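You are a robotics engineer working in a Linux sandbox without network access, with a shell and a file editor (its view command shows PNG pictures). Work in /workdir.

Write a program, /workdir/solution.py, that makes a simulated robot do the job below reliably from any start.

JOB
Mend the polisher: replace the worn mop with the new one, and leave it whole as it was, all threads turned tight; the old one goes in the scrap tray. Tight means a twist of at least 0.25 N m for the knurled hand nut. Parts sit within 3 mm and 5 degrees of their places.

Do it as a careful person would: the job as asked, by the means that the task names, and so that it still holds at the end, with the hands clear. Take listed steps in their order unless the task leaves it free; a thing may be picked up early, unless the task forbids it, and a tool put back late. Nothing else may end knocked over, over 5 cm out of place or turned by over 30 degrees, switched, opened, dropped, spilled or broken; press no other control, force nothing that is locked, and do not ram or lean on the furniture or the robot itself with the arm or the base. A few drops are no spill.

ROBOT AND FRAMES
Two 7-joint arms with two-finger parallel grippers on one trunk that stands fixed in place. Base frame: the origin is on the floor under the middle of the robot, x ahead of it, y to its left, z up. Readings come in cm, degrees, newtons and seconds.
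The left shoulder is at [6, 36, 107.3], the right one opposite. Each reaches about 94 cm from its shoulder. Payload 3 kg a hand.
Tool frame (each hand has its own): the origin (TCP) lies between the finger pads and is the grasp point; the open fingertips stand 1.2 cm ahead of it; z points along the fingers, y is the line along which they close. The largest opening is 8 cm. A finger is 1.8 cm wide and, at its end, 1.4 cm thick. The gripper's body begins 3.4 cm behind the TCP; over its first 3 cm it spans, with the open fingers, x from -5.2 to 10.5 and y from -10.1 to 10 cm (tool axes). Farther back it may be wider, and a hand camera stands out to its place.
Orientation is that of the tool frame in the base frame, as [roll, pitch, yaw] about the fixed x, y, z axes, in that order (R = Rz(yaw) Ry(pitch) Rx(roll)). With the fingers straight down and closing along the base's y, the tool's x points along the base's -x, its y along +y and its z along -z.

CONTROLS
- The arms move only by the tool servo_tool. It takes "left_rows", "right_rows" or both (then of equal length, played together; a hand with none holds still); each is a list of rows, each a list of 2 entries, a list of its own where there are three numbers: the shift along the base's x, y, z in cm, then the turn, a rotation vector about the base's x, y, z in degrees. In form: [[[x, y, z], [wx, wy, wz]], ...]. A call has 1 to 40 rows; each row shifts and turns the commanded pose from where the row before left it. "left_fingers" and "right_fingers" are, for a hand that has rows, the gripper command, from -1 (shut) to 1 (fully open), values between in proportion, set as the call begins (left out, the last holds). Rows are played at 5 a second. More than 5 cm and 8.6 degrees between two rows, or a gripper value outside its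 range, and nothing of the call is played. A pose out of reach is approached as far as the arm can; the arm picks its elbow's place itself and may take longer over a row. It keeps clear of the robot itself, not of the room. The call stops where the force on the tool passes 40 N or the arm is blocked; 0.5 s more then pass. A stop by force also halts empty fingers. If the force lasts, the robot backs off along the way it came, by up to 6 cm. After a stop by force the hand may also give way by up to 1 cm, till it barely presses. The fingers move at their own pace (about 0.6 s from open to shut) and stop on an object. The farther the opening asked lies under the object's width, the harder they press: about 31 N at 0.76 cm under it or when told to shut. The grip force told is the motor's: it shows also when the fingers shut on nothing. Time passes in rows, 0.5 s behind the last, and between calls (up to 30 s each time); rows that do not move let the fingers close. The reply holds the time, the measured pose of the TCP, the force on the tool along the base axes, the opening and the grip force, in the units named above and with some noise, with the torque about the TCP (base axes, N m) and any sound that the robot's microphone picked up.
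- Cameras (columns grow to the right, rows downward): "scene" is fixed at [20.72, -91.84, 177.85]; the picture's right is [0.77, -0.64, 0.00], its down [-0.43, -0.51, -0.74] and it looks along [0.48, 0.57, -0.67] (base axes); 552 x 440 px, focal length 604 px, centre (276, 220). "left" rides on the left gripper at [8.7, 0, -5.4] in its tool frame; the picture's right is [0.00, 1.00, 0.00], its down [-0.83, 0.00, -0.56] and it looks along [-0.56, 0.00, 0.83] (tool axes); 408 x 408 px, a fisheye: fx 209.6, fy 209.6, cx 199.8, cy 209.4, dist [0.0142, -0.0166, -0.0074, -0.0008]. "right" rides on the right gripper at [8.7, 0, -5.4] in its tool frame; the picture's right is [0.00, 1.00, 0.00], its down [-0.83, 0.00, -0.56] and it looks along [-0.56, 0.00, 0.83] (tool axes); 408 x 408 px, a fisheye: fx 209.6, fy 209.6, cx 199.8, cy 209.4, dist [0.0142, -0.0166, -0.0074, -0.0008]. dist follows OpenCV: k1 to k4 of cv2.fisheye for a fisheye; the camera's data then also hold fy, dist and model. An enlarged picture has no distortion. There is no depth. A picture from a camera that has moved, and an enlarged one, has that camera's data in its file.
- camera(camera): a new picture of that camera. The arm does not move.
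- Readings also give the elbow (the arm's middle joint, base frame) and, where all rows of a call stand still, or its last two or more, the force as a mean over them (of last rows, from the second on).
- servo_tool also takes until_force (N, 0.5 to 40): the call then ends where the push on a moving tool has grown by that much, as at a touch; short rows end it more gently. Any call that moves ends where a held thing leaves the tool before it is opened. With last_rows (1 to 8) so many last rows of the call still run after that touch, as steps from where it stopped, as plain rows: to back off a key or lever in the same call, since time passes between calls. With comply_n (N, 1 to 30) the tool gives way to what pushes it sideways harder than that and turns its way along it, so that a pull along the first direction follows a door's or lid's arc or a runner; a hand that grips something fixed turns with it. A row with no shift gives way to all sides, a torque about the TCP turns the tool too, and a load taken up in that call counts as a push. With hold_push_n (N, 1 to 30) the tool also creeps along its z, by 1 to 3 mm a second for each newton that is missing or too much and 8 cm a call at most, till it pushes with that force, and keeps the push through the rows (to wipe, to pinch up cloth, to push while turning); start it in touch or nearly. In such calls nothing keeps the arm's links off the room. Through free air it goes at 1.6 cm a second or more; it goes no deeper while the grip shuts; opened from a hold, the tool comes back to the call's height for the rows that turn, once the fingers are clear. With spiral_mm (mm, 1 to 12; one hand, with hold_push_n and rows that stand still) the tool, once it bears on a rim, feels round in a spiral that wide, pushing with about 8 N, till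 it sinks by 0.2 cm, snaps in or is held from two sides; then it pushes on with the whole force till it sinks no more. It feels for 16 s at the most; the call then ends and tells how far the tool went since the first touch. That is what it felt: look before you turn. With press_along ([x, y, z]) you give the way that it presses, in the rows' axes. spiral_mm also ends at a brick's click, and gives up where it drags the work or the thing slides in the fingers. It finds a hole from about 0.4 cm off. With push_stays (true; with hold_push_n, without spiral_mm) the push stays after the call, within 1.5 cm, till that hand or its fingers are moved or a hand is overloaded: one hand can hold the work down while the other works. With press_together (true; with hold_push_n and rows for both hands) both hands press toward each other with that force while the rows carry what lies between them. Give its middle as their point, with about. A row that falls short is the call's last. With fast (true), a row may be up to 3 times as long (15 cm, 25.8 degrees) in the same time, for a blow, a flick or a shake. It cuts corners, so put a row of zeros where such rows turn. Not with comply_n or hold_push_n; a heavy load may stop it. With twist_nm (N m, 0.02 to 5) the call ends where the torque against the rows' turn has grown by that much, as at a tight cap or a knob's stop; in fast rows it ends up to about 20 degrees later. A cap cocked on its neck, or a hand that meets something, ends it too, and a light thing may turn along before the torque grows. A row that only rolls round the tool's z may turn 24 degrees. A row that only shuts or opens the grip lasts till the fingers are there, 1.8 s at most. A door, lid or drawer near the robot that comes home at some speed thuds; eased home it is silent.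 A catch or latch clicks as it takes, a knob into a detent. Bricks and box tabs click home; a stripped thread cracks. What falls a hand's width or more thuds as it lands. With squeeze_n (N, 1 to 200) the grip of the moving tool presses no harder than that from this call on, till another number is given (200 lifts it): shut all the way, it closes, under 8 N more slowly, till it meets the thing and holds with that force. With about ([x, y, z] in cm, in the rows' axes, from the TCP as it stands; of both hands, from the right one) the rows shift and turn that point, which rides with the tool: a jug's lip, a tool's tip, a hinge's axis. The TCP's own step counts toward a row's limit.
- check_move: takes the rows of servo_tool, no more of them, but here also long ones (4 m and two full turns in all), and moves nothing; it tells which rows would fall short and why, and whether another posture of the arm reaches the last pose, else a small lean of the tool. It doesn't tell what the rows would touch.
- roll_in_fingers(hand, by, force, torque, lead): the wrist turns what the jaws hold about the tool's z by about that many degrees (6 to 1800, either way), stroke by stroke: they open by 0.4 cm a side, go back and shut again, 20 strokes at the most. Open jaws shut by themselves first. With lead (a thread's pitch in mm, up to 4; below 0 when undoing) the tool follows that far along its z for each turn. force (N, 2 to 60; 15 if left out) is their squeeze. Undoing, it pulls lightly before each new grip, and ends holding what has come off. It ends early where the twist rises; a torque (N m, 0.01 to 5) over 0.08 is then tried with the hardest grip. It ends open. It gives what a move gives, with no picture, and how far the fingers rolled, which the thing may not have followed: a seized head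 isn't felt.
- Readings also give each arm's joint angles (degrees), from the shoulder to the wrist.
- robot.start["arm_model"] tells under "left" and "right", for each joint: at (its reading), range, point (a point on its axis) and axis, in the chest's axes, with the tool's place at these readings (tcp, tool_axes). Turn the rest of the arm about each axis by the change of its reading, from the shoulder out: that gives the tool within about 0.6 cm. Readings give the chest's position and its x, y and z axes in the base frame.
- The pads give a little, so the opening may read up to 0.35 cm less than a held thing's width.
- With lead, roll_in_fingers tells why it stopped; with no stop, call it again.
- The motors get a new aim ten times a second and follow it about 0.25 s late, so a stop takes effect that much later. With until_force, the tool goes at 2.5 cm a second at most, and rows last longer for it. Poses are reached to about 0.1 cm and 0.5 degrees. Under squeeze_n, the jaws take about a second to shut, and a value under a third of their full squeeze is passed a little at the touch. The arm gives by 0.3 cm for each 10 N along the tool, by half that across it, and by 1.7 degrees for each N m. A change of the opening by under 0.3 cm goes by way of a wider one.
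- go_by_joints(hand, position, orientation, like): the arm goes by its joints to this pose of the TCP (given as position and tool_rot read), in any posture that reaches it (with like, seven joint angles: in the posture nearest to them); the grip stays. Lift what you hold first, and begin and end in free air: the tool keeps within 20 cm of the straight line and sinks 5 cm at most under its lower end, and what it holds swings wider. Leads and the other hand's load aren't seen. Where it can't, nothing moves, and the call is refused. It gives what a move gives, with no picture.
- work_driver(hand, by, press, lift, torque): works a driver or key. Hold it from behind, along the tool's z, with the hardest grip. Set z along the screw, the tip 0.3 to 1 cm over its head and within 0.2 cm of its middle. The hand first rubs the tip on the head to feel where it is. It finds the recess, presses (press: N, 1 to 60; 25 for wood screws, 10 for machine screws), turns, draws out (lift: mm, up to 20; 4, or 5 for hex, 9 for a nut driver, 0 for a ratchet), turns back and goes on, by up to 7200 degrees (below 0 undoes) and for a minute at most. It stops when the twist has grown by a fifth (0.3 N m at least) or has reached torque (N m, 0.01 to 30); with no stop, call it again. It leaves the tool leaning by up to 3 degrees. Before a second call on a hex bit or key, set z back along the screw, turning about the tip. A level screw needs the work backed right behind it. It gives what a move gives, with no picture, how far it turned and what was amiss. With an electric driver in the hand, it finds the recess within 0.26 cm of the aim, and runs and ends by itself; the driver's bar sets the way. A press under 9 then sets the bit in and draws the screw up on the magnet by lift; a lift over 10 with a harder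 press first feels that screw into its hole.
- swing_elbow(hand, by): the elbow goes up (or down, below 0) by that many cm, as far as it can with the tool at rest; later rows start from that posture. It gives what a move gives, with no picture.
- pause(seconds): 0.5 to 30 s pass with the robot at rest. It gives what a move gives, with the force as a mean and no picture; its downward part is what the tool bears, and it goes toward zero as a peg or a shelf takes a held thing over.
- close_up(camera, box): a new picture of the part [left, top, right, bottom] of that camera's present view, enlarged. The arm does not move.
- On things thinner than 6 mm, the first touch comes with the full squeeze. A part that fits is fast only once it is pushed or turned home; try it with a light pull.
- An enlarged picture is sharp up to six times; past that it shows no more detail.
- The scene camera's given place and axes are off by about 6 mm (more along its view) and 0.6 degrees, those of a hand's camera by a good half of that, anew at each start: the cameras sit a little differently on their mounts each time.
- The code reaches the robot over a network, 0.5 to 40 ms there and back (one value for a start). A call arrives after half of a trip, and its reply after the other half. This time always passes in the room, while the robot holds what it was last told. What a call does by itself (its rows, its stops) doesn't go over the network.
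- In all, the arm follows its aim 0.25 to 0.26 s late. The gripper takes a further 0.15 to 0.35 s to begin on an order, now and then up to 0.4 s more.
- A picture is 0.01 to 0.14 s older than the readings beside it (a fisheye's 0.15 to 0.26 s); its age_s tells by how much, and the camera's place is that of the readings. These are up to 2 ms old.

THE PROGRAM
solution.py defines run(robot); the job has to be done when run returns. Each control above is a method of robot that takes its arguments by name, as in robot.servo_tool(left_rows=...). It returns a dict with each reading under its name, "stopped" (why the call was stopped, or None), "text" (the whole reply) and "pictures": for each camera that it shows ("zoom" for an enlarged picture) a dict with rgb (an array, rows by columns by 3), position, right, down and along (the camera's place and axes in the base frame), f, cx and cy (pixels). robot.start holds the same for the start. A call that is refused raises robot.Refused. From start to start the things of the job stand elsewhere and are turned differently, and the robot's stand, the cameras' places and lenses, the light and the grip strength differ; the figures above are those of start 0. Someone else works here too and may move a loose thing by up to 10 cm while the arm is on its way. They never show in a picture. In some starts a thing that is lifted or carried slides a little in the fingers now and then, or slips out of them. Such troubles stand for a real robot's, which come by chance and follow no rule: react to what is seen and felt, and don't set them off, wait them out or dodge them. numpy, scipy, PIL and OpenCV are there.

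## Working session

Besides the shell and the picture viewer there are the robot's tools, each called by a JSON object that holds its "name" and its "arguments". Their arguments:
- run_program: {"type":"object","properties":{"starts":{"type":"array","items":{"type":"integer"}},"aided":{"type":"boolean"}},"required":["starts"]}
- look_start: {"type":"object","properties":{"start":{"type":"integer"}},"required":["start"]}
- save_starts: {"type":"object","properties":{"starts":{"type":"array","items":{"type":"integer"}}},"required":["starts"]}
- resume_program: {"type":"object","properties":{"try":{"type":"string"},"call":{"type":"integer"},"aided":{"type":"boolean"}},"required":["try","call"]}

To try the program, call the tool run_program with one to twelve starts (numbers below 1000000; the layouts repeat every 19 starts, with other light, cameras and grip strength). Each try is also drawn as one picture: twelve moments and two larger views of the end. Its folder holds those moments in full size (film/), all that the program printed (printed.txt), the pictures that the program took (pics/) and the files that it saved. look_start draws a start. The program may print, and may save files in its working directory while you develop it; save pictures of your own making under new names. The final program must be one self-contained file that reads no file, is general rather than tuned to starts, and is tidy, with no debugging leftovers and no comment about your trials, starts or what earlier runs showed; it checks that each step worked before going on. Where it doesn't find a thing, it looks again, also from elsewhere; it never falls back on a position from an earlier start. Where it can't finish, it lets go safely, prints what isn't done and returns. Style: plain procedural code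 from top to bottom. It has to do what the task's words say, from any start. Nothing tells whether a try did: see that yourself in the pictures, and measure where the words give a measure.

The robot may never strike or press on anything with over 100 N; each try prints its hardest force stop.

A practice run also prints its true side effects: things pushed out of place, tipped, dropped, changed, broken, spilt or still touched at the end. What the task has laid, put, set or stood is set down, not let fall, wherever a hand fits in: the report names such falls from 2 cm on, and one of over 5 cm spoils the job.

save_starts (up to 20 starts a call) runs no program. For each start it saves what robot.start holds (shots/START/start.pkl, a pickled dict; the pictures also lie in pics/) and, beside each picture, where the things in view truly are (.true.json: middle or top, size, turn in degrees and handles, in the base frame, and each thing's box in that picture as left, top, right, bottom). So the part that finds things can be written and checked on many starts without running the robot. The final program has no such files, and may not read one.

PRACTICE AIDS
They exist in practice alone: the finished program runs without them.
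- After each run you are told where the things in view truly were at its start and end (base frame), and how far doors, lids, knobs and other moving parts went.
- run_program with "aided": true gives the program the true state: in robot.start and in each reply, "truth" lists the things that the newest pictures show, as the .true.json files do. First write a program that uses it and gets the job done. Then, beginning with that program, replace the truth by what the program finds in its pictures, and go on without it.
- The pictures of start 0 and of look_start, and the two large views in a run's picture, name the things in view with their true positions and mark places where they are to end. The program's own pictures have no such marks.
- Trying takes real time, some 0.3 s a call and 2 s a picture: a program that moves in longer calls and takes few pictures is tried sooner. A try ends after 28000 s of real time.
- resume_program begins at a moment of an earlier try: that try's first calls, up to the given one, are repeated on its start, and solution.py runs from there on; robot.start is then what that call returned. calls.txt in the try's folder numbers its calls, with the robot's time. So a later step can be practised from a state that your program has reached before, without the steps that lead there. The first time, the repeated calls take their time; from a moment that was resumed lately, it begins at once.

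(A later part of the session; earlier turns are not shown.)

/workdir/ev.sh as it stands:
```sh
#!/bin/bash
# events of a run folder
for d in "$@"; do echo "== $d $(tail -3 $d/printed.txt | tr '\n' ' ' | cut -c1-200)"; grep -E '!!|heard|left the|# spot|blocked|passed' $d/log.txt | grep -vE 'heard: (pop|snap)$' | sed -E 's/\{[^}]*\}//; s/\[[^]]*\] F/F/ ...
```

```bash
cd /workdir; sed -i "s/grep -v 'heard: pop'/grep -vE 'heard: (pop|snap)$'/" ev.sh; ./ev.sh runs/018_* | grep -v 'moved clamp flange' | cut -c1-150; grep -E 'spacer' runs/018_start15/log.txt | tail -4
```

```text
== runs/018_start10 
# spot clamp flange [ 61.46 -55.76  74.02] 0.7
== runs/018_start12 
   !! in hand end cap by [ 0.11  0.04 -0.2 ] tilt 0
== runs/018_start13 
   !! in hand clamp flange by [-13.9 -18.1  -3.3] tilt 0
   !! in hand clamp flange by [-13.9 -18.2  18.3] tilt 0
   !! in hand clamp flange by [ -0.13   0.07 -18.42] tilt 0
   !! in hand clamp flange by [ 0.2 -0.1 18.4] tilt 1
   !! in hand clamp flange by [ -0.21   0.04 -15.55] tilt 0
   !! in hand clamp flange by [ 0.2 -0.  15.5] tilt 1
   !! in hand clamp flange by [ -0.11   0.09 -15.39] tilt 0
   !! in hand clamp flange by [ 0.1 -0.1 15.4] tilt 1
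   !! in hand clamp flange by [ 0.1 -0.1 14.2] tilt 1
   !! in hand clamp flange by [ -0.13   0.01 -13.83] tilt 0
   !! in hand clamp flange by [ 0.2 -0.  13.9] tilt 1
   !! in hand clamp flange by [ -0.23  -0.02 -13.46] tilt 0
   !! in hand clamp flange by [ 0.2 -0.  13.4] tilt 1
   !! in hand clamp flange by [ -0.15   0.06 -11.87] tilt 0
   !! in hand clamp flange by [ 0.1 -0.  11.9] tilt 1
   !! in hand clamp flange by [ -0.13   0.   -10.49] tilt 0
   !! in hand clamp flange by [ 0.1 -0.  10.5] tilt 1
   !! in hand clamp flange by [-0.1  -0.03 -9.86] tilt 0
   !! in hand clamp flange by [ 0.2 -0.   9.8] tilt 1
   !! in hand clamp flange by [-0.18 -0.08 -9.57] tilt 0
   !! in hand clamp flange by [0.1 0.1 9.6] tilt 0
== runs/018_start14 
   !! in hand clamp flange by [-14.  -18.   -3.2] tilt 0
   !! in hand clamp flange by [-13.9 -17.9  18.2] tilt 0
   !! in hand clamp flange by [ -0.12   0.16 -18.37] tilt 0
   !! in hand clamp flange by [ 0.1 -0.1 18.3] tilt 0
   !! in hand clamp flange by [ -0.27   0.07 -15.44] tilt 0
   !! in hand clamp flange by [ 0.3 -0.1 15.5] tilt 1
   !! in hand clamp flange by [ -0.23   0.01 -15.34] tilt 0
   !! in hand clamp flange by [ 0.2 -0.  15.3] tilt 0
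   !! in hand clamp flange by [ 0.2  0.1 14.2] tilt 0
   !! in hand clamp flange by [ -0.18  -0.08 -13.91] tilt 0
   !! in hand clamp flange by [ 0.2  0.1 14. ] tilt 0
   !! in hand clamp flange by [ -0.15  -0.14 -13.53] tilt 0
   !! in hand clamp flange by [ 0.1  0.1 13.5] tilt 0
   !! in hand clamp flange by [ -0.18   0.   -12.04] tilt 0
   !! in hand clamp flange by [ 0.2 -0.  12. ] tilt 0
   !! in hand clamp flange by [ -0.09  -0.03 -10.42] tilt 0
   !! in hand clamp flange by [ 0.1 -0.  10.5] tilt 0
   !! in hand clamp flange by [ -0.14   0.1  -10.06] tilt 0
   !! in hand clamp flange by [ 0.1 -0.  10. ] tilt 0
   !! in hand clamp flange by [-0.12 -0.06 -9.58] tilt 0
   !! in hand clamp flange by [ 0.2 -0.   9.6] tilt 0
== runs/018_start15 
== runs/018_start16 Not finished: the spacer is out of reach 
43 r 60.0 [64.59, -27.14, 83.74] F [0.4, -0.7, -0.3] Tz 0.01 w 0.0 26.6 q7 9.7  stopped in row 9 (right hand): the held thing left the tool; the comma
   !! moved end cap [ 64.4 -27.1  97.9] -> [ 72.9 -23.8  75.1] tilt 90
# spot end cap [ 73.19 -24.13  74.01] 0.63
150 r 424.5 [82.31, -49.46, 98.47] F [-0.8, -0.9, -1.3] Tz 0.0 w 0.01 29.3 q7 78.0   heard: thud
   !! moved spacer [ 78.5 -19.   97.2] -> [ 75.8 -58.6  75.9] tilt 52
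151 r 425.5 [82.38, -49.44, 97.17] F [-0.2, -0.8, -0.9] Tz 0.04 w 0.01 29.1 q7 76.8  stopped in row 2 (right hand): the held thing left the tool; the 
   !! moved spacer [ 75.8 -58.6  75.9] -> [ 67.2 -58.   75.5] tilt 90
# spot spacer [ 67.2  -57.88  74.01] 0.34
== runs/018_start20 
   !! in hand cotton mop by [ 0.01  0.02 -0.41] tilt 1
== runs/018_start24 Not finished: the spacer does not go on the spindle 
   !! in hand cotton mop by [-0.13 -0.1  -0.66] tilt 3
   !! in hand cotton mop by [0.06 0.02 0.01] tilt 1
151 r 424.7 [82.3, -50.12, 87.71] F [0.1, 0.1, -1.8] Tz 0.02 w 0.01 28.8 q7 70.0  stopped in row 7 (right hand): the held thing left the tool; the com
   !! moved spacer [ 82.4 -49.9  97.2] -> [ 91.7 -46.3  75.6] tilt 90
# spot spacer [ 90.9  -46.41  74.01] 0.37
242 r 568.2 [79.26, -35.93, 92.92] F [-0.7, 0.4, 2.3] Tz -0.06 w 0.01 26.6 q7 57.2  stopped in row 9 (right hand): the held thing left the tool; the c
   !! moved new mop [ 79.5 -35.7  77.1] -> [ 79.9 -35.8  75.6] tilt 0
# spot new mop [ 79.46 -35.65  74.01] 0.61
   !! moved spacer [ 91.7 -46.2  75.5] -> [ 91.5 -46.4  75.6] tilt 91
== runs/018_start30 
   !! in hand spacer by [ 0.   -0.03 -0.22] tilt 3
   !! moved spacer [ 80.4 -38.   75.1] -> [ 80.4 -38.   75. ] tilt 0
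   !! moved worn mop [72.6  8.2 75.6] -> [65.9 10.4 75.6] tilt 0
# spot worn mop [65.69 10.32 74.02] 0.48
   !! in hand new mop by [-0.04 -0.   -0.1 ] tilt 2
   !! in hand new mop by [-0.06 -0.13 -0.33] tilt 2
   !! moved new mop [ 78.5 -14.   81.6] -> [ 78.5 -14.   81.6] tilt 0
   !! in hand cotton mop by [-0.06 -0.05 -0.44] tilt 2
   !! in hand cotton mop by [ 0.04 -0.08 -0.26] tilt 3
   !! moved cotton mop [ 78.5 -14.   86.8] -> [ 78.5 -14.   86.8] tilt 0
== runs/018_start36 
   !! in hand clamp flange by [-14.1 -18.4  -3.3] tilt 0
   !! in hand clamp flange by [-14.  -18.5  18.3] tilt 0
   !! in hand clamp flange by [  0.25   0.07 -18.28] tilt 0
   !! in hand clamp flange by [-0.3  0.  18.3] tilt 0
   !! in hand clamp flange by [ -0.09   0.1  -15.34] tilt 0
   !! in hand clamp flange by [ 0.1 -0.2 15.4] tilt 0
   !! in hand clamp flange by [  0.03   0.15 -15.45] tilt 0
   !! in hand clamp flange by [-0.1 -0.1 15.4] tilt 0
   !! in hand clamp flange by [-0.1 -0.2 14.2] tilt 0
   !! in hand clamp flange by [  0.13   0.16 -13.79] tilt 0
   !! in hand clamp flange by [-0.2 -0.2 13.8] tilt 0
   !! in hand clamp flange by [  0.14   0.06 -13.51] tilt 0
   !! in hand clamp flange by [-0.1 -0.1 13.5] tilt 0
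   !! in hand clamp flange by [  0.11   0.21 -12.02] tilt 0
   !! in hand clamp flange by [-0.1 -0.2 12. ] tilt 0
   !! in hand clamp flange by [  0.1    0.16 -10.46] tilt 0
   !! in hand clamp flange by [-0.1 -0.1 10.5] tilt 0
   !! in hand clamp flange by [ 0.07  0.04 -9.99] tilt 0
   !! in hand clamp flange by [-0.1 -0.1 10. ] tilt 0
   !! in hand clamp flange by [ 0.1   0.07 -9.65] tilt 0
   !! in hand clamp flange by [-0.1 -0.1  9.6] tilt 0
== runs/018_start37 
   !! moved end cap [ 64.6 -27.1  74.9] -> [ 63.7 -32.8  74.9] tilt 0
   !! moved end cap [ 63.7 -32.8  74.9] -> [ 63.6 -33.8  74.9] tilt 0
# spot end cap [ 63.63 -33.91  74.02] 0.62
== runs/018_start8 
   !! moved worn mop [72.6  3.  75.6] -> [71.9  8.2 75.6] tilt 0
# spot worn mop [71.07  7.76 74.05] 0.5
# measure spacer [ 78.13 -19.02  94.18] [-0.2   0.05  0.  ] 0.68 0.87
# held spacer [-0.2   0.05  0.  ]
# seated spacer [0.12 0.01 0.02]
# measure spacer [ 78.33 -19.07  83.21] [ 0.   -0.06  0.  ] 0.62 0.91
```

```bash
cd /workdir && ls && wc -l src/*.py && cat dev.sh && cat src/a_head.py src/b_move.py
```

```text
__pycache__
base.py
dev.sh
e1.py
e10.py
e2.py
e3.py
e4.py
e5.py
e6.py
e7.py
e8.py
e9.py
ev.sh
g1.py
g2.py
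g3.py
g4.py
g5.py
g6.py
g7.py
kin.py
lib.py
mk.sh
mont.py
per.py
pics
runs
shots
solution.py
src
start0
t1.py
tl.sh
   58 src/a_head.py
   94 src/b_move.py
  261 src/c_see.py
  389 src/d_job.py
   20 src/x1.py
   21 src/x2.py
   47 src/z_dev.py
  890 total
#!/bin/bash
cd /workdir && cat src/a_head.py src/b_move.py src/c_see.py src/d_job.py src/z_dev.py > solution.py && python -m py_compile solution.py
"""Mend the polisher: strip its spindle, scrap the worn mop, and build it up again with the new one.

Lengths are in cm, angles in degrees. A part's place is the middle of its underside.
"""
import cv2
import numpy as np
from scipy.optimize import least_squares
from scipy.spatial.transform import Rotation

UP = np.array([0.0, 0.0, 1.0])
STILL = [[0, 0, 0], [0, 0, 0]]
SHOULDER = {'left': np.array([6.0, 36.0]), 'right': np.array([6.0, -36.0])}

# seat: height of the underside over the table when on the spindle; grip: height of the lowest
# finger corner over the underside; lean: tilt of the fingers that keeps the palm off the spindle;
# width: opening when held; face: a circle on the top face (radius, height) and its colour against
# the table (in logs: least and most brightness, red over green, green over blue); rings: (radius, height, look).
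MOP_RINGS = [(4.97, 2.0, 'edge'), (1.8, 3.2, 'edge'), (3.1, 2.0, 'dark'), (3.8, 2.0, 'dark')]
PARTS = {
    'end cap': dict(radius=1.1, height=1.9, seat=17.5, grip=0.25, lean=0, width=2.12,
                    face=(0.5, 1.6), colour=(-1.7, 0.4, 0.2, 1.25),
                    rings=[(1.08, 1.55, 'edge'), (1.08, 0.05, 'edge')]),
    'hand nut': dict(radius=2.2, height=1.8, seat=15.6, grip=0.3, lean=0, width=4.3,
                     face=(1.6, 1.8), colour=(-2.0, 0.0, 0.9, 0.15),
                     rings=[(2.15, 1.75, 'edge'), (2.15, 0.05, 'edge')]),
    'clamp flange': dict(radius=2.7, height=1.2, seat=14.4, grip=0.25, lean=0, width=5.33,
                         face=(1.8, 1.2), colour=(-1.2, 0.4, 0.0, 0.0),
                         rings=[(2.7, 1.15, 'edge'), (2.7, 0.05, 'edge'), (0.9, 1.2, 'edge')]),
    'cotton mop': dict(radius=5.0, height=3.2, seat=11.2, grip=2.2, lean=50, width=3.45,
                       face=(3.45, 2.0), colour=(0.0, 0.9, 0.03, 0.06), rings=MOP_RINGS),
    'spacer': dict(radius=1.6, height=2.0, seat=9.2, grip=0.8, lean=50, width=3.05,
                   face=(1.25, 2.0), colour=(-1.1, 0.2, -0.45, 0.37),
                   rings=[(1.6, 2.0, 'edge'), (0.9, 2.0, 'edge')]),
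    'worn mop': dict(radius=5.0, height=3.2, seat=6.0, grip=2.2, lean=60, width=3.45,
                     face=(4.2, 2.0), colour=(-2.3, -0.7, 0.04, 0.04),
                     rings=[(4.93, 2.0, 'edge'), (1.75, 3.2, 'edge'), (2.4, 2.0, 'light')]),
    'new mop': dict(radius=5.0, height=3.2, seat=6.0, grip=2.2, lean=60, width=3.45,
                    face=(3.45, 2.0), colour=(-0.4, 0.7, 0.16, 0.39), rings=MOP_RINGS),
}
TABLE_COLOUR = (-0.7, 0.3, 0.0, 0.0)
TRAY_COLOUR = (-1.5, -0.2, 0.85, 0.16)
TRAY_SIDE, TRAY_FLOOR, TRAY_RIM = 13.4, 0.4, 2.1
SPINDLE_TIP, THREAD_TOP, TRAVEL = 18.7, 16.6, 24.5  # heights over the table
PITCH_MM = 1.75
NUT_TWIST = 0.4

# Points on the outside of a hand and its wrist, in the tool frame.
HAND_OUTLINE = np.array(
    [(x, y, 1.2) for x in (-0.9, 0.9) for y in (-5.4, -4, 4, 5.4)]
    + [(x, y, z) for x, z in ((-1.5, -3.2), (1.5, -3.2), (-2.6, -6), (-2.6, -9), (2.6, -9))
       for y in np.arange(-10, 10.1, 2.5)]
    + [(x, y, z) for x, z in ((-5.2, -4.4), (-5.2, -8.2), (9.3, -4.6), (11, -6.7)) for y in (-1.7, 1.7)]
    + [(x, y, z) for x, y in ((-5, 0), (0, 5), (0, -5), (5, 0)) for z in range(-11, -28, -4)])

# What is known so far: the last readings, the cameras, the table, the places of the things.
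state = {}


# ---------------------------------------------------------------- moving the hands

def pose(hand):
    reading = state['reading']
    return (np.array(reading[hand + '_position'], float),
            Rotation.from_euler('xyz', reading[hand + '_tool_rot'], degrees=True))


def force(hand):
    reading = state['reading']
    return np.array(reading.get(hand + '_mean force', reading[hand + '_wrist_force']), float)


def holds(hand, name):
    return abs(state['reading'][hand + '_grip_width'] - PARTS[name]['width']) < 0.3


def tool_turn(heading, lean=0):
    """Fingers down, then leaned toward the heading; the hand's camera is on the heading's side."""
    return Rotation.from_euler('xyz', [180, -lean, heading], degrees=True)


def at_height(place, height):
    """The point over a place at that height above the table."""
    return np.array([place[0], place[1], state['base'][2] + height])


def seat(name):
    return state['base'] + PARTS[name]['seat'] * UP


def play(robot, hand, rows, **options):
    """Play the rows, in as many calls as it takes. True if nothing stopped them."""
    for first in range(0, len(rows), 40):
        state['reading'] = robot.servo_tool(**{hand + '_rows': rows[first:first + 40]}, **options)
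        if state['reading']['stopped']:
            return False
    return True


def row(shift=(0, 0, 0), turn=(0, 0, 0)):
    return [[float(v) for v in shift], [float(v) for v in turn]]


def move(robot, hand, position, turn=None, step=4.0, **options):
    here, present = pose(hand)
    shift = position - here
    spin = np.zeros(3) if turn is None else (turn * present.inv()).as_rotvec(degrees=True)
    count = int(max(1, np.ceil(np.linalg.norm(shift) / step), np.ceil(np.linalg.norm(spin) / (2 * step))))
    return play(robot, hand, [row(shift / count, spin / count)] * count + [STILL], **options)


def move_exactly(robot, hand, position, turn, step=4.0, **options):
    return (move(robot, hand, position, turn, step, **options)
            and move(robot, hand, position, turn, step, **options))


def travel(robot, hand, position, turn, step=4.0, height=TRAVEL):
    """Go up, across at a safe height, and down to a pose."""
    here = pose(hand)[0]
    if np.linalg.norm((position - here)[:2]) > 2.5 or (turn * pose(hand)[1].inv()).magnitude() > 0.2:
        level = max(state['base'][2] + height, position[2])
        if here[2] < level - 0.5 and not move(robot, hand, np.r_[here[:2], level], None, step):
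            return False
        if not move(robot, hand, np.r_[position[:2], level], turn, step):
            return False
    return move_exactly(robot, hand, position, turn, step)


def in_reach(robot, hand, position, turn):
    here, present = pose(hand)
    level = max(state['base'][2] + TRAVEL, position[2])
    spin = (turn * present.inv()).as_rotvec(degrees=True)
    reply = robot.check_move(**{hand + '_rows': [row((level - here[2]) * UP),
                                                 row((position - here) * [1, 1, 0], spin),
                                                 row((position[2] - level) * UP)]})
    return 'every row is in reach' in reply['text']


def open_fingers(robot, hand):
    play(robot, hand, [STILL] * 4, **{hand + '_fingers': 1.0})


def shut_fingers(robot, hand):
    play(robot, hand, [STILL] * 7, **{hand + '_fingers': -1.0})


def unwind_wrist(robot, hand, angle):
    """Roll the upright hand back until its last joint reads the angle."""
    spin = state['reading'][hand + '_joint angles'][6] - angle
    count = int(abs(spin) // 8) + 1
    play(robot, hand, [row(turn=spin / count * UP)] * count)
```

```bash
cd /workdir && cat src/c_see.py
```

```text
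# ---------------------------------------------------------------- pictures

def axes_of(view):
    return np.array([view['right'], view['down'], view['along']], float)


def project(view, points):
    """Pixels of points (any shape ending in 3) in a pinhole or fisheye picture."""
    local = (points - np.array(view['position'])) @ axes_of(view).T
    if view.get('model') == 'fisheye':
        off_axis = np.hypot(local[..., 0], local[..., 1]) + 1e-9
        angle = np.minimum(np.arctan2(off_axis, local[..., 2]), 1.3)
        scale = angle * np.polyval([*view['dist'][::-1], 1], angle ** 2) / off_axis
    else:
        scale = 1 / np.maximum(local[..., 2], 1e-3)
    return np.stack([view['cx'] + view['f'] * local[..., 0] * scale,
                     view['cy'] + view.get('fy', view['f']) * local[..., 1] * scale], -1)


def sight_line(view, pixel):
    """Direction, in the base frame, of a fisheye picture's pixel."""
    flat = (np.array(pixel) - [view['cx'], view['cy']]) / [view['f'], view['fy']]
    bent = angle = np.linalg.norm(flat) + 1e-9
    for _ in range(10):
        angle = bent / np.polyval([*view['dist'][::-1], 1], angle ** 2)
    return np.r_[flat / bent * np.sin(angle), np.cos(angle)] @ axes_of(view)


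def in_view(view, points):
    """Which points lie well inside a wide picture."""
    sights = points - view['position']
    pixels = project(view, points)
    return ((sights @ view['along'] > 0.5 * np.linalg.norm(sights, axis=-1))
            & (pixels > 3).all(-1) & (pixels < np.array(view['rgb'].shape[1::-1]) - 4).all(-1))


def sample(view, image, points):
    """The image's three channels where the points show."""
    pixels = project(view, points).astype(np.float32).reshape(-1, 2)
    grid = np.pad(pixels, ((0, -len(pixels) % 1024), (0, 0))).reshape(-1, 1024, 2)
    values = cv2.remap(image, grid[..., 0], grid[..., 1], cv2.INTER_LINEAR, borderMode=cv2.BORDER_REPLICATE)
    return values.reshape(-1, 3)[:len(pixels)].reshape(points.shape)


def remounted(view, error):
    """The view with its camera shifted and turned by a mounting error (in the camera's axes)."""
    axes = Rotation.from_rotvec(error[3:]).as_matrix().T @ axes_of(view)
    return dict(view, position=np.array(view['position']) + error[:3] @ axes_of(view),
                right=axes[0], down=axes[1], along=axes[2])


def developed(hand, picture):
    """A picture with its camera's error taken out, and its log colours against the table's."""
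    log = np.log(picture['rgb'].astype(np.float32) + 8)
    if hand not in state['table colour']:
        state['table colour'][hand] = np.median(log[100:250, 100:300].reshape(-1, 3), axis=0)
    return dict(remounted(picture, state['mount error'][hand]), log=log - state['table colour'][hand])


def look(robot, hand):
    return developed(hand, robot.camera(camera=hand)['pictures'][hand])


def present_camera(hand):
    """A hand's camera as it stands now."""
    here, turn = pose(hand)
    lens, offset, axes = state['camera'][hand]
    right, down, along = turn.apply(axes)
    return remounted(dict(lens, position=here + turn.apply(offset), right=right, down=down, along=along),
                     state['mount error'][hand])


def look_closely(robot, hand, point, radius):
    """An enlarged picture of what lies within the radius of a point."""
    view = present_camera(hand)
    size = min(view['rgb'].shape[:2])
    half = min(view['f'] * np.arctan(radius / np.linalg.norm(point - view['position'])), 0.35 * size)
    middle = np.clip(project(view, point), half, size - half)
    box = [int(v) for v in (*(middle - half), *(middle + half))]
    return developed(hand, robot.close_up(camera=hand, box=box)['pictures']['zoom'])


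def circle(radius, height, count):
    angles = np.arange(count) * 2 * np.pi / count
    return np.stack([radius * np.cos(angles), radius * np.sin(angles), np.full(count, height)], -1)


def level_grid(middle, reach, step):
    ticks = np.arange(-round(reach / step), round(reach / step) + 1) * step
    return middle + np.stack(np.meshgrid(ticks, ticks, [0], indexing='ij'), -1)[:, :, 0]


def likeness(log, colour):
    """How much log colours look like a colour, from 0 to 1. Shadow may darken and dull it."""
    brightness, hue, wanted = log.mean(-1), -np.diff(log, axis=-1), np.array(colour[2:])
    shade = (brightness - np.clip(brightness, *colour[:2])) / 0.25
    strength = np.clip(hue @ wanted / (wanted @ wanted + 1e-6), 0.7, 1.15)
    tint = np.linalg.norm(hue - strength[..., None] * wanted, axis=-1) / (0.08 + 0.1 * np.linalg.norm(wanted))
    return np.exp(-0.5 * (shade ** 2 + tint ** 2))


def colour_scores(view, name, places):
    part = PARTS[name]
    return likeness(sample(view, view['log'], places[:, None] + circle(*part['face'], 12)), part['colour']).mean(1)


def ring_scores(view, rings, places, spread, count):
    """How clearly the rings show for each of the places, from 0 to 1."""
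    distance = np.linalg.norm(places.mean(0) - view['position'])
    image = cv2.GaussianBlur(view['log'], (0, 0), max(0.6, 0.4 * spread * view['f'] / distance))
    total = 0
    for radius, height, kind in rings:
        inner, outer = (sample(view, image, places[:, None] + circle(radius + side, height, count))
                        for side in (-spread, spread))
        if kind == 'edge':
            contrast = np.abs(inner - outer).mean(-1)
        else:
            line = sample(view, image, places[:, None] + circle(radius, height, count))
            sign = 2 if kind == 'dark' else -2
            contrast = np.minimum(sign * (inner - line).mean(-1), sign * (outer - line).mean(-1)).clip(0)
        total = total + (contrast / (contrast + 0.2)).mean(1)
    return total / len(rings)


def fit_rings(view, rings, guess, reach, depth=0.0):
    """The place within reach of the guess (and within depth along the line of sight) where the
    rings show best, and how clearly they show there."""
    place = np.array(guess, float)
    sight = (place - view['position']) / np.linalg.norm(place - view['position'])
    for spread, side, step, deep, deep_step, count in ((0.24, reach, 0.12, depth, 0.5, 40),
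                                                       (0.14, 0.15, 0.05, 0.6, 0.2, 90),
                                                       (0.09, 0.06, 0.02, 0.24, 0.08, 180)):
        layers = np.arange(-deep, deep + 1e-6, deep_step) if depth else np.zeros(1)
        places = (level_grid(place, side, step).reshape(-1, 1, 3) + layers[:, None] * sight).reshape(-1, 3)
        scores = ring_scores(view, rings, places, spread, count)
        place = places[scores.argmax()]
    return place, scores.max()


def measure(robot, hand, name, guess, reach=1.0, depth=0.0):
    """The exact place of a part that stands near the guess, or None if it does not show there."""
    part = PARTS[name]
    view = look_closely(robot, hand, guess + part['height'] / 2 * UP, part['radius'] + reach + 0.8)
    place, clearness = fit_rings(view, part['rings'], guess, reach, depth)
    colour = colour_scores(view, name, place[None])[0]
    trace('measure', name, place, place - guess, clearness, colour)
    return place if clearness > 0.2 and colour > 0.15 else None


def spot(view, name, near, reach):
    """The likeliest place of a part standing on the table in a wide view, and its score."""
    part = PARTS[name]
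    places = level_grid(near, reach, 0.3).reshape(-1, 3)
    places = places[in_view(view, places)]
    colour = colour_scores(view, name, places) if len(places) else np.zeros(0)
    places, colour = places[colour > 0.3], colour[colour > 0.3]
    if not len(places):
        return near, 0.0
    edges = [ring for ring in part['rings'] if ring[2] == 'edge']
    scores = colour * ring_scores(view, edges, places, 0.3, 24)
    trace('spot', name, places[scores.argmax()], scores.max())
    return places[scores.argmax()], scores.max()


def spot_tray(view):
    """The middle of the tray's floor in a wide view, or None."""
    grid = level_grid(at_height(view['position'] + [20, 0, 0], TRAY_RIM), 40, 0.2)
    red = (likeness(sample(view, view['log'], grid), TRAY_COLOUR) > 0.2).astype(np.uint8)
    red = cv2.morphologyEx(red, cv2.MORPH_CLOSE, np.ones((7, 7), np.uint8))
    for outline in cv2.findContours(red, cv2.RETR_EXTERNAL, cv2.CHAIN_APPROX_SIMPLE)[0]:
        corners = grid[0, 0, :2] + 0.2 * cv2.boxPoints(cv2.minAreaRect(outline))[:, ::-1]
        middle, sides = corners.mean(0), np.diff(corners[:3], axis=0)
        lengths = np.linalg.norm(sides, axis=1)
        if np.all(np.abs(lengths - TRAY_SIDE - 0.7) < 2):
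            # The near walls widen the outline; its far edges are the true rim.
            away = np.sign(sides @ (middle - view['position'][:2]))
            return at_height(middle + away * (lengths - TRAY_SIDE) / (2 * lengths) @ sides, TRAY_FLOOR)
    return None


def spot_polisher(views):
    """The table point under the spindle: a yellow cap, seen in two views, over a nut and a white mop."""
    sights = []
    for view in views:
        yellow = (likeness(view['log'], PARTS['end cap']['colour']) > 0.5).astype(np.uint8)
        _, _, boxes, middles = cv2.connectedComponentsWithStats(yellow)
        sights += [(view, sight_line(view, middles[i]))
                   for i in np.argsort(-boxes[1:, 4])[:4] + 1 if boxes[i, 4] >= 20]
    best, best_score = None, 0.1
    for i, (view, line) in enumerate(sights):
        for other, other_line in sights[:i]:
            if other is view:
                continue
            lines, between = np.c_[line, -other_line], other['position'] - view['position']
            lengths = np.linalg.lstsq(lines, between, rcond=None)[0]
            if lengths.min() < 8 or lengths.max() > 70 or np.linalg.norm(lines @ lengths - between) > 1.2:
                continue
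            base = view['position'] + lengths[0] * line - (PARTS['end cap']['seat'] + 1.2) * UP
            score = np.prod([np.mean([colour_scores(v, name, (base + PARTS[name]['seat'] * UP)[None])[0]
                                      for v in (view, other)]) for name in ('hand nut', 'cotton mop')])
            trace('polisher', base, score)
            if score > best_score:
                best, best_score = base, score
    return best


def calibrate(robot, hand, name, guess, height_doubt, stations):
    """Look at one part from several sides; solve for its place and the camera's mounting error."""
    rings = [ring for ring in PARTS[name]['rings'] if ring[0] > 2]
    state['mount error'][hand] = np.zeros(6)
    sightings = []
    for heading, lean, height in stations:
        move(robot, hand, guess + height * UP, tool_turn(heading, lean))
        play(robot, hand, [STILL] * 2)
        view = look_closely(robot, hand, guess + 2 * UP, 7.0)
        place, clearness = fit_rings(view, rings, guess, 2.0, 2.0)
        trace('calibrate', place, clearness)
        if clearness > 0.15:
            sightings.append((view, axes_of(view) @ (place - view['position'])))

    def misfits(unknowns):
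        out = [unknowns[:3] / 0.3, unknowns[3:6] / 0.007, (unknowns[8:] - guess[2]) / height_doubt]
        for view, seen in sightings:
            camera = remounted(view, unknowns[:6])
            error = axes_of(camera) @ (unknowns[6:] - camera['position']) - seen
            along = error @ seen / (seen @ seen) * seen
            out.append((error - along) / 0.02 + along / 0.1)
        return np.concatenate(out)

    solved = least_squares(misfits, np.r_[np.zeros(6), guess], loss='soft_l1')
    agreeing = np.sum(np.linalg.norm(solved.fun[7:].reshape(-1, 3), axis=1) < 5)
    trace('calibrated', solved.x, np.linalg.norm(solved.fun[7:].reshape(-1, 3), axis=1))
    if agreeing < len(stations) - 1:
        return None
    state['mount error'][hand] = solved.x[:6]
    return solved.x[6:]


def map_table(views):
    """Find the bare table (the largest smooth patch of each view) and what stands tall on it."""
    grid = level_grid(state['base'], 60, 0.5)
    bare = np.zeros(grid.shape[:2], np.uint8)
    for view in views:
        flat = cv2.GaussianBlur(sample(view, view['log'], grid), (0, 0), 0.8)
        slope = np.hypot(*np.gradient(flat, axis=(0, 1))).max(-1)
        smooth = (slope < 0.06) & (likeness(flat, TABLE_COLOUR) > 0.4) & in_view(view, grid)
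        smooth = cv2.morphologyEx(smooth.astype(np.uint8), cv2.MORPH_OPEN, np.ones((5, 5), np.uint8))
        _, labels, boxes, _ = cv2.connectedComponentsWithStats(smooth, connectivity=4)
        if len(boxes) > 1:
            bare |= labels == boxes[1:, 4].argmax() + 1
    bare = cv2.morphologyEx(bare, cv2.MORPH_CLOSE, np.ones((3, 3), np.uint8))
    table = cv2.fillConvexPoly(np.zeros_like(bare), cv2.convexHull(cv2.findNonZero(bare)), 1)
    room = cv2.distanceTransform(bare, cv2.DIST_L2, 5) * 0.5
    standing = (cv2.distanceTransform(table, cv2.DIST_L2, 5) > 8) & (bare == 0)
    for place, radius in [(state['base'], 11), (state['tray'], 13), (state['places']['new mop'], 8)]:
        standing &= np.linalg.norm((grid - place)[..., :2], axis=-1) > radius
    state['tall'] = grid[::2, ::2][standing[::2, ::2]]
    state['bare'] = np.c_[grid[::4, ::4].reshape(-1, 3), room[::4, ::4].ravel()]
    return bare, standing
```

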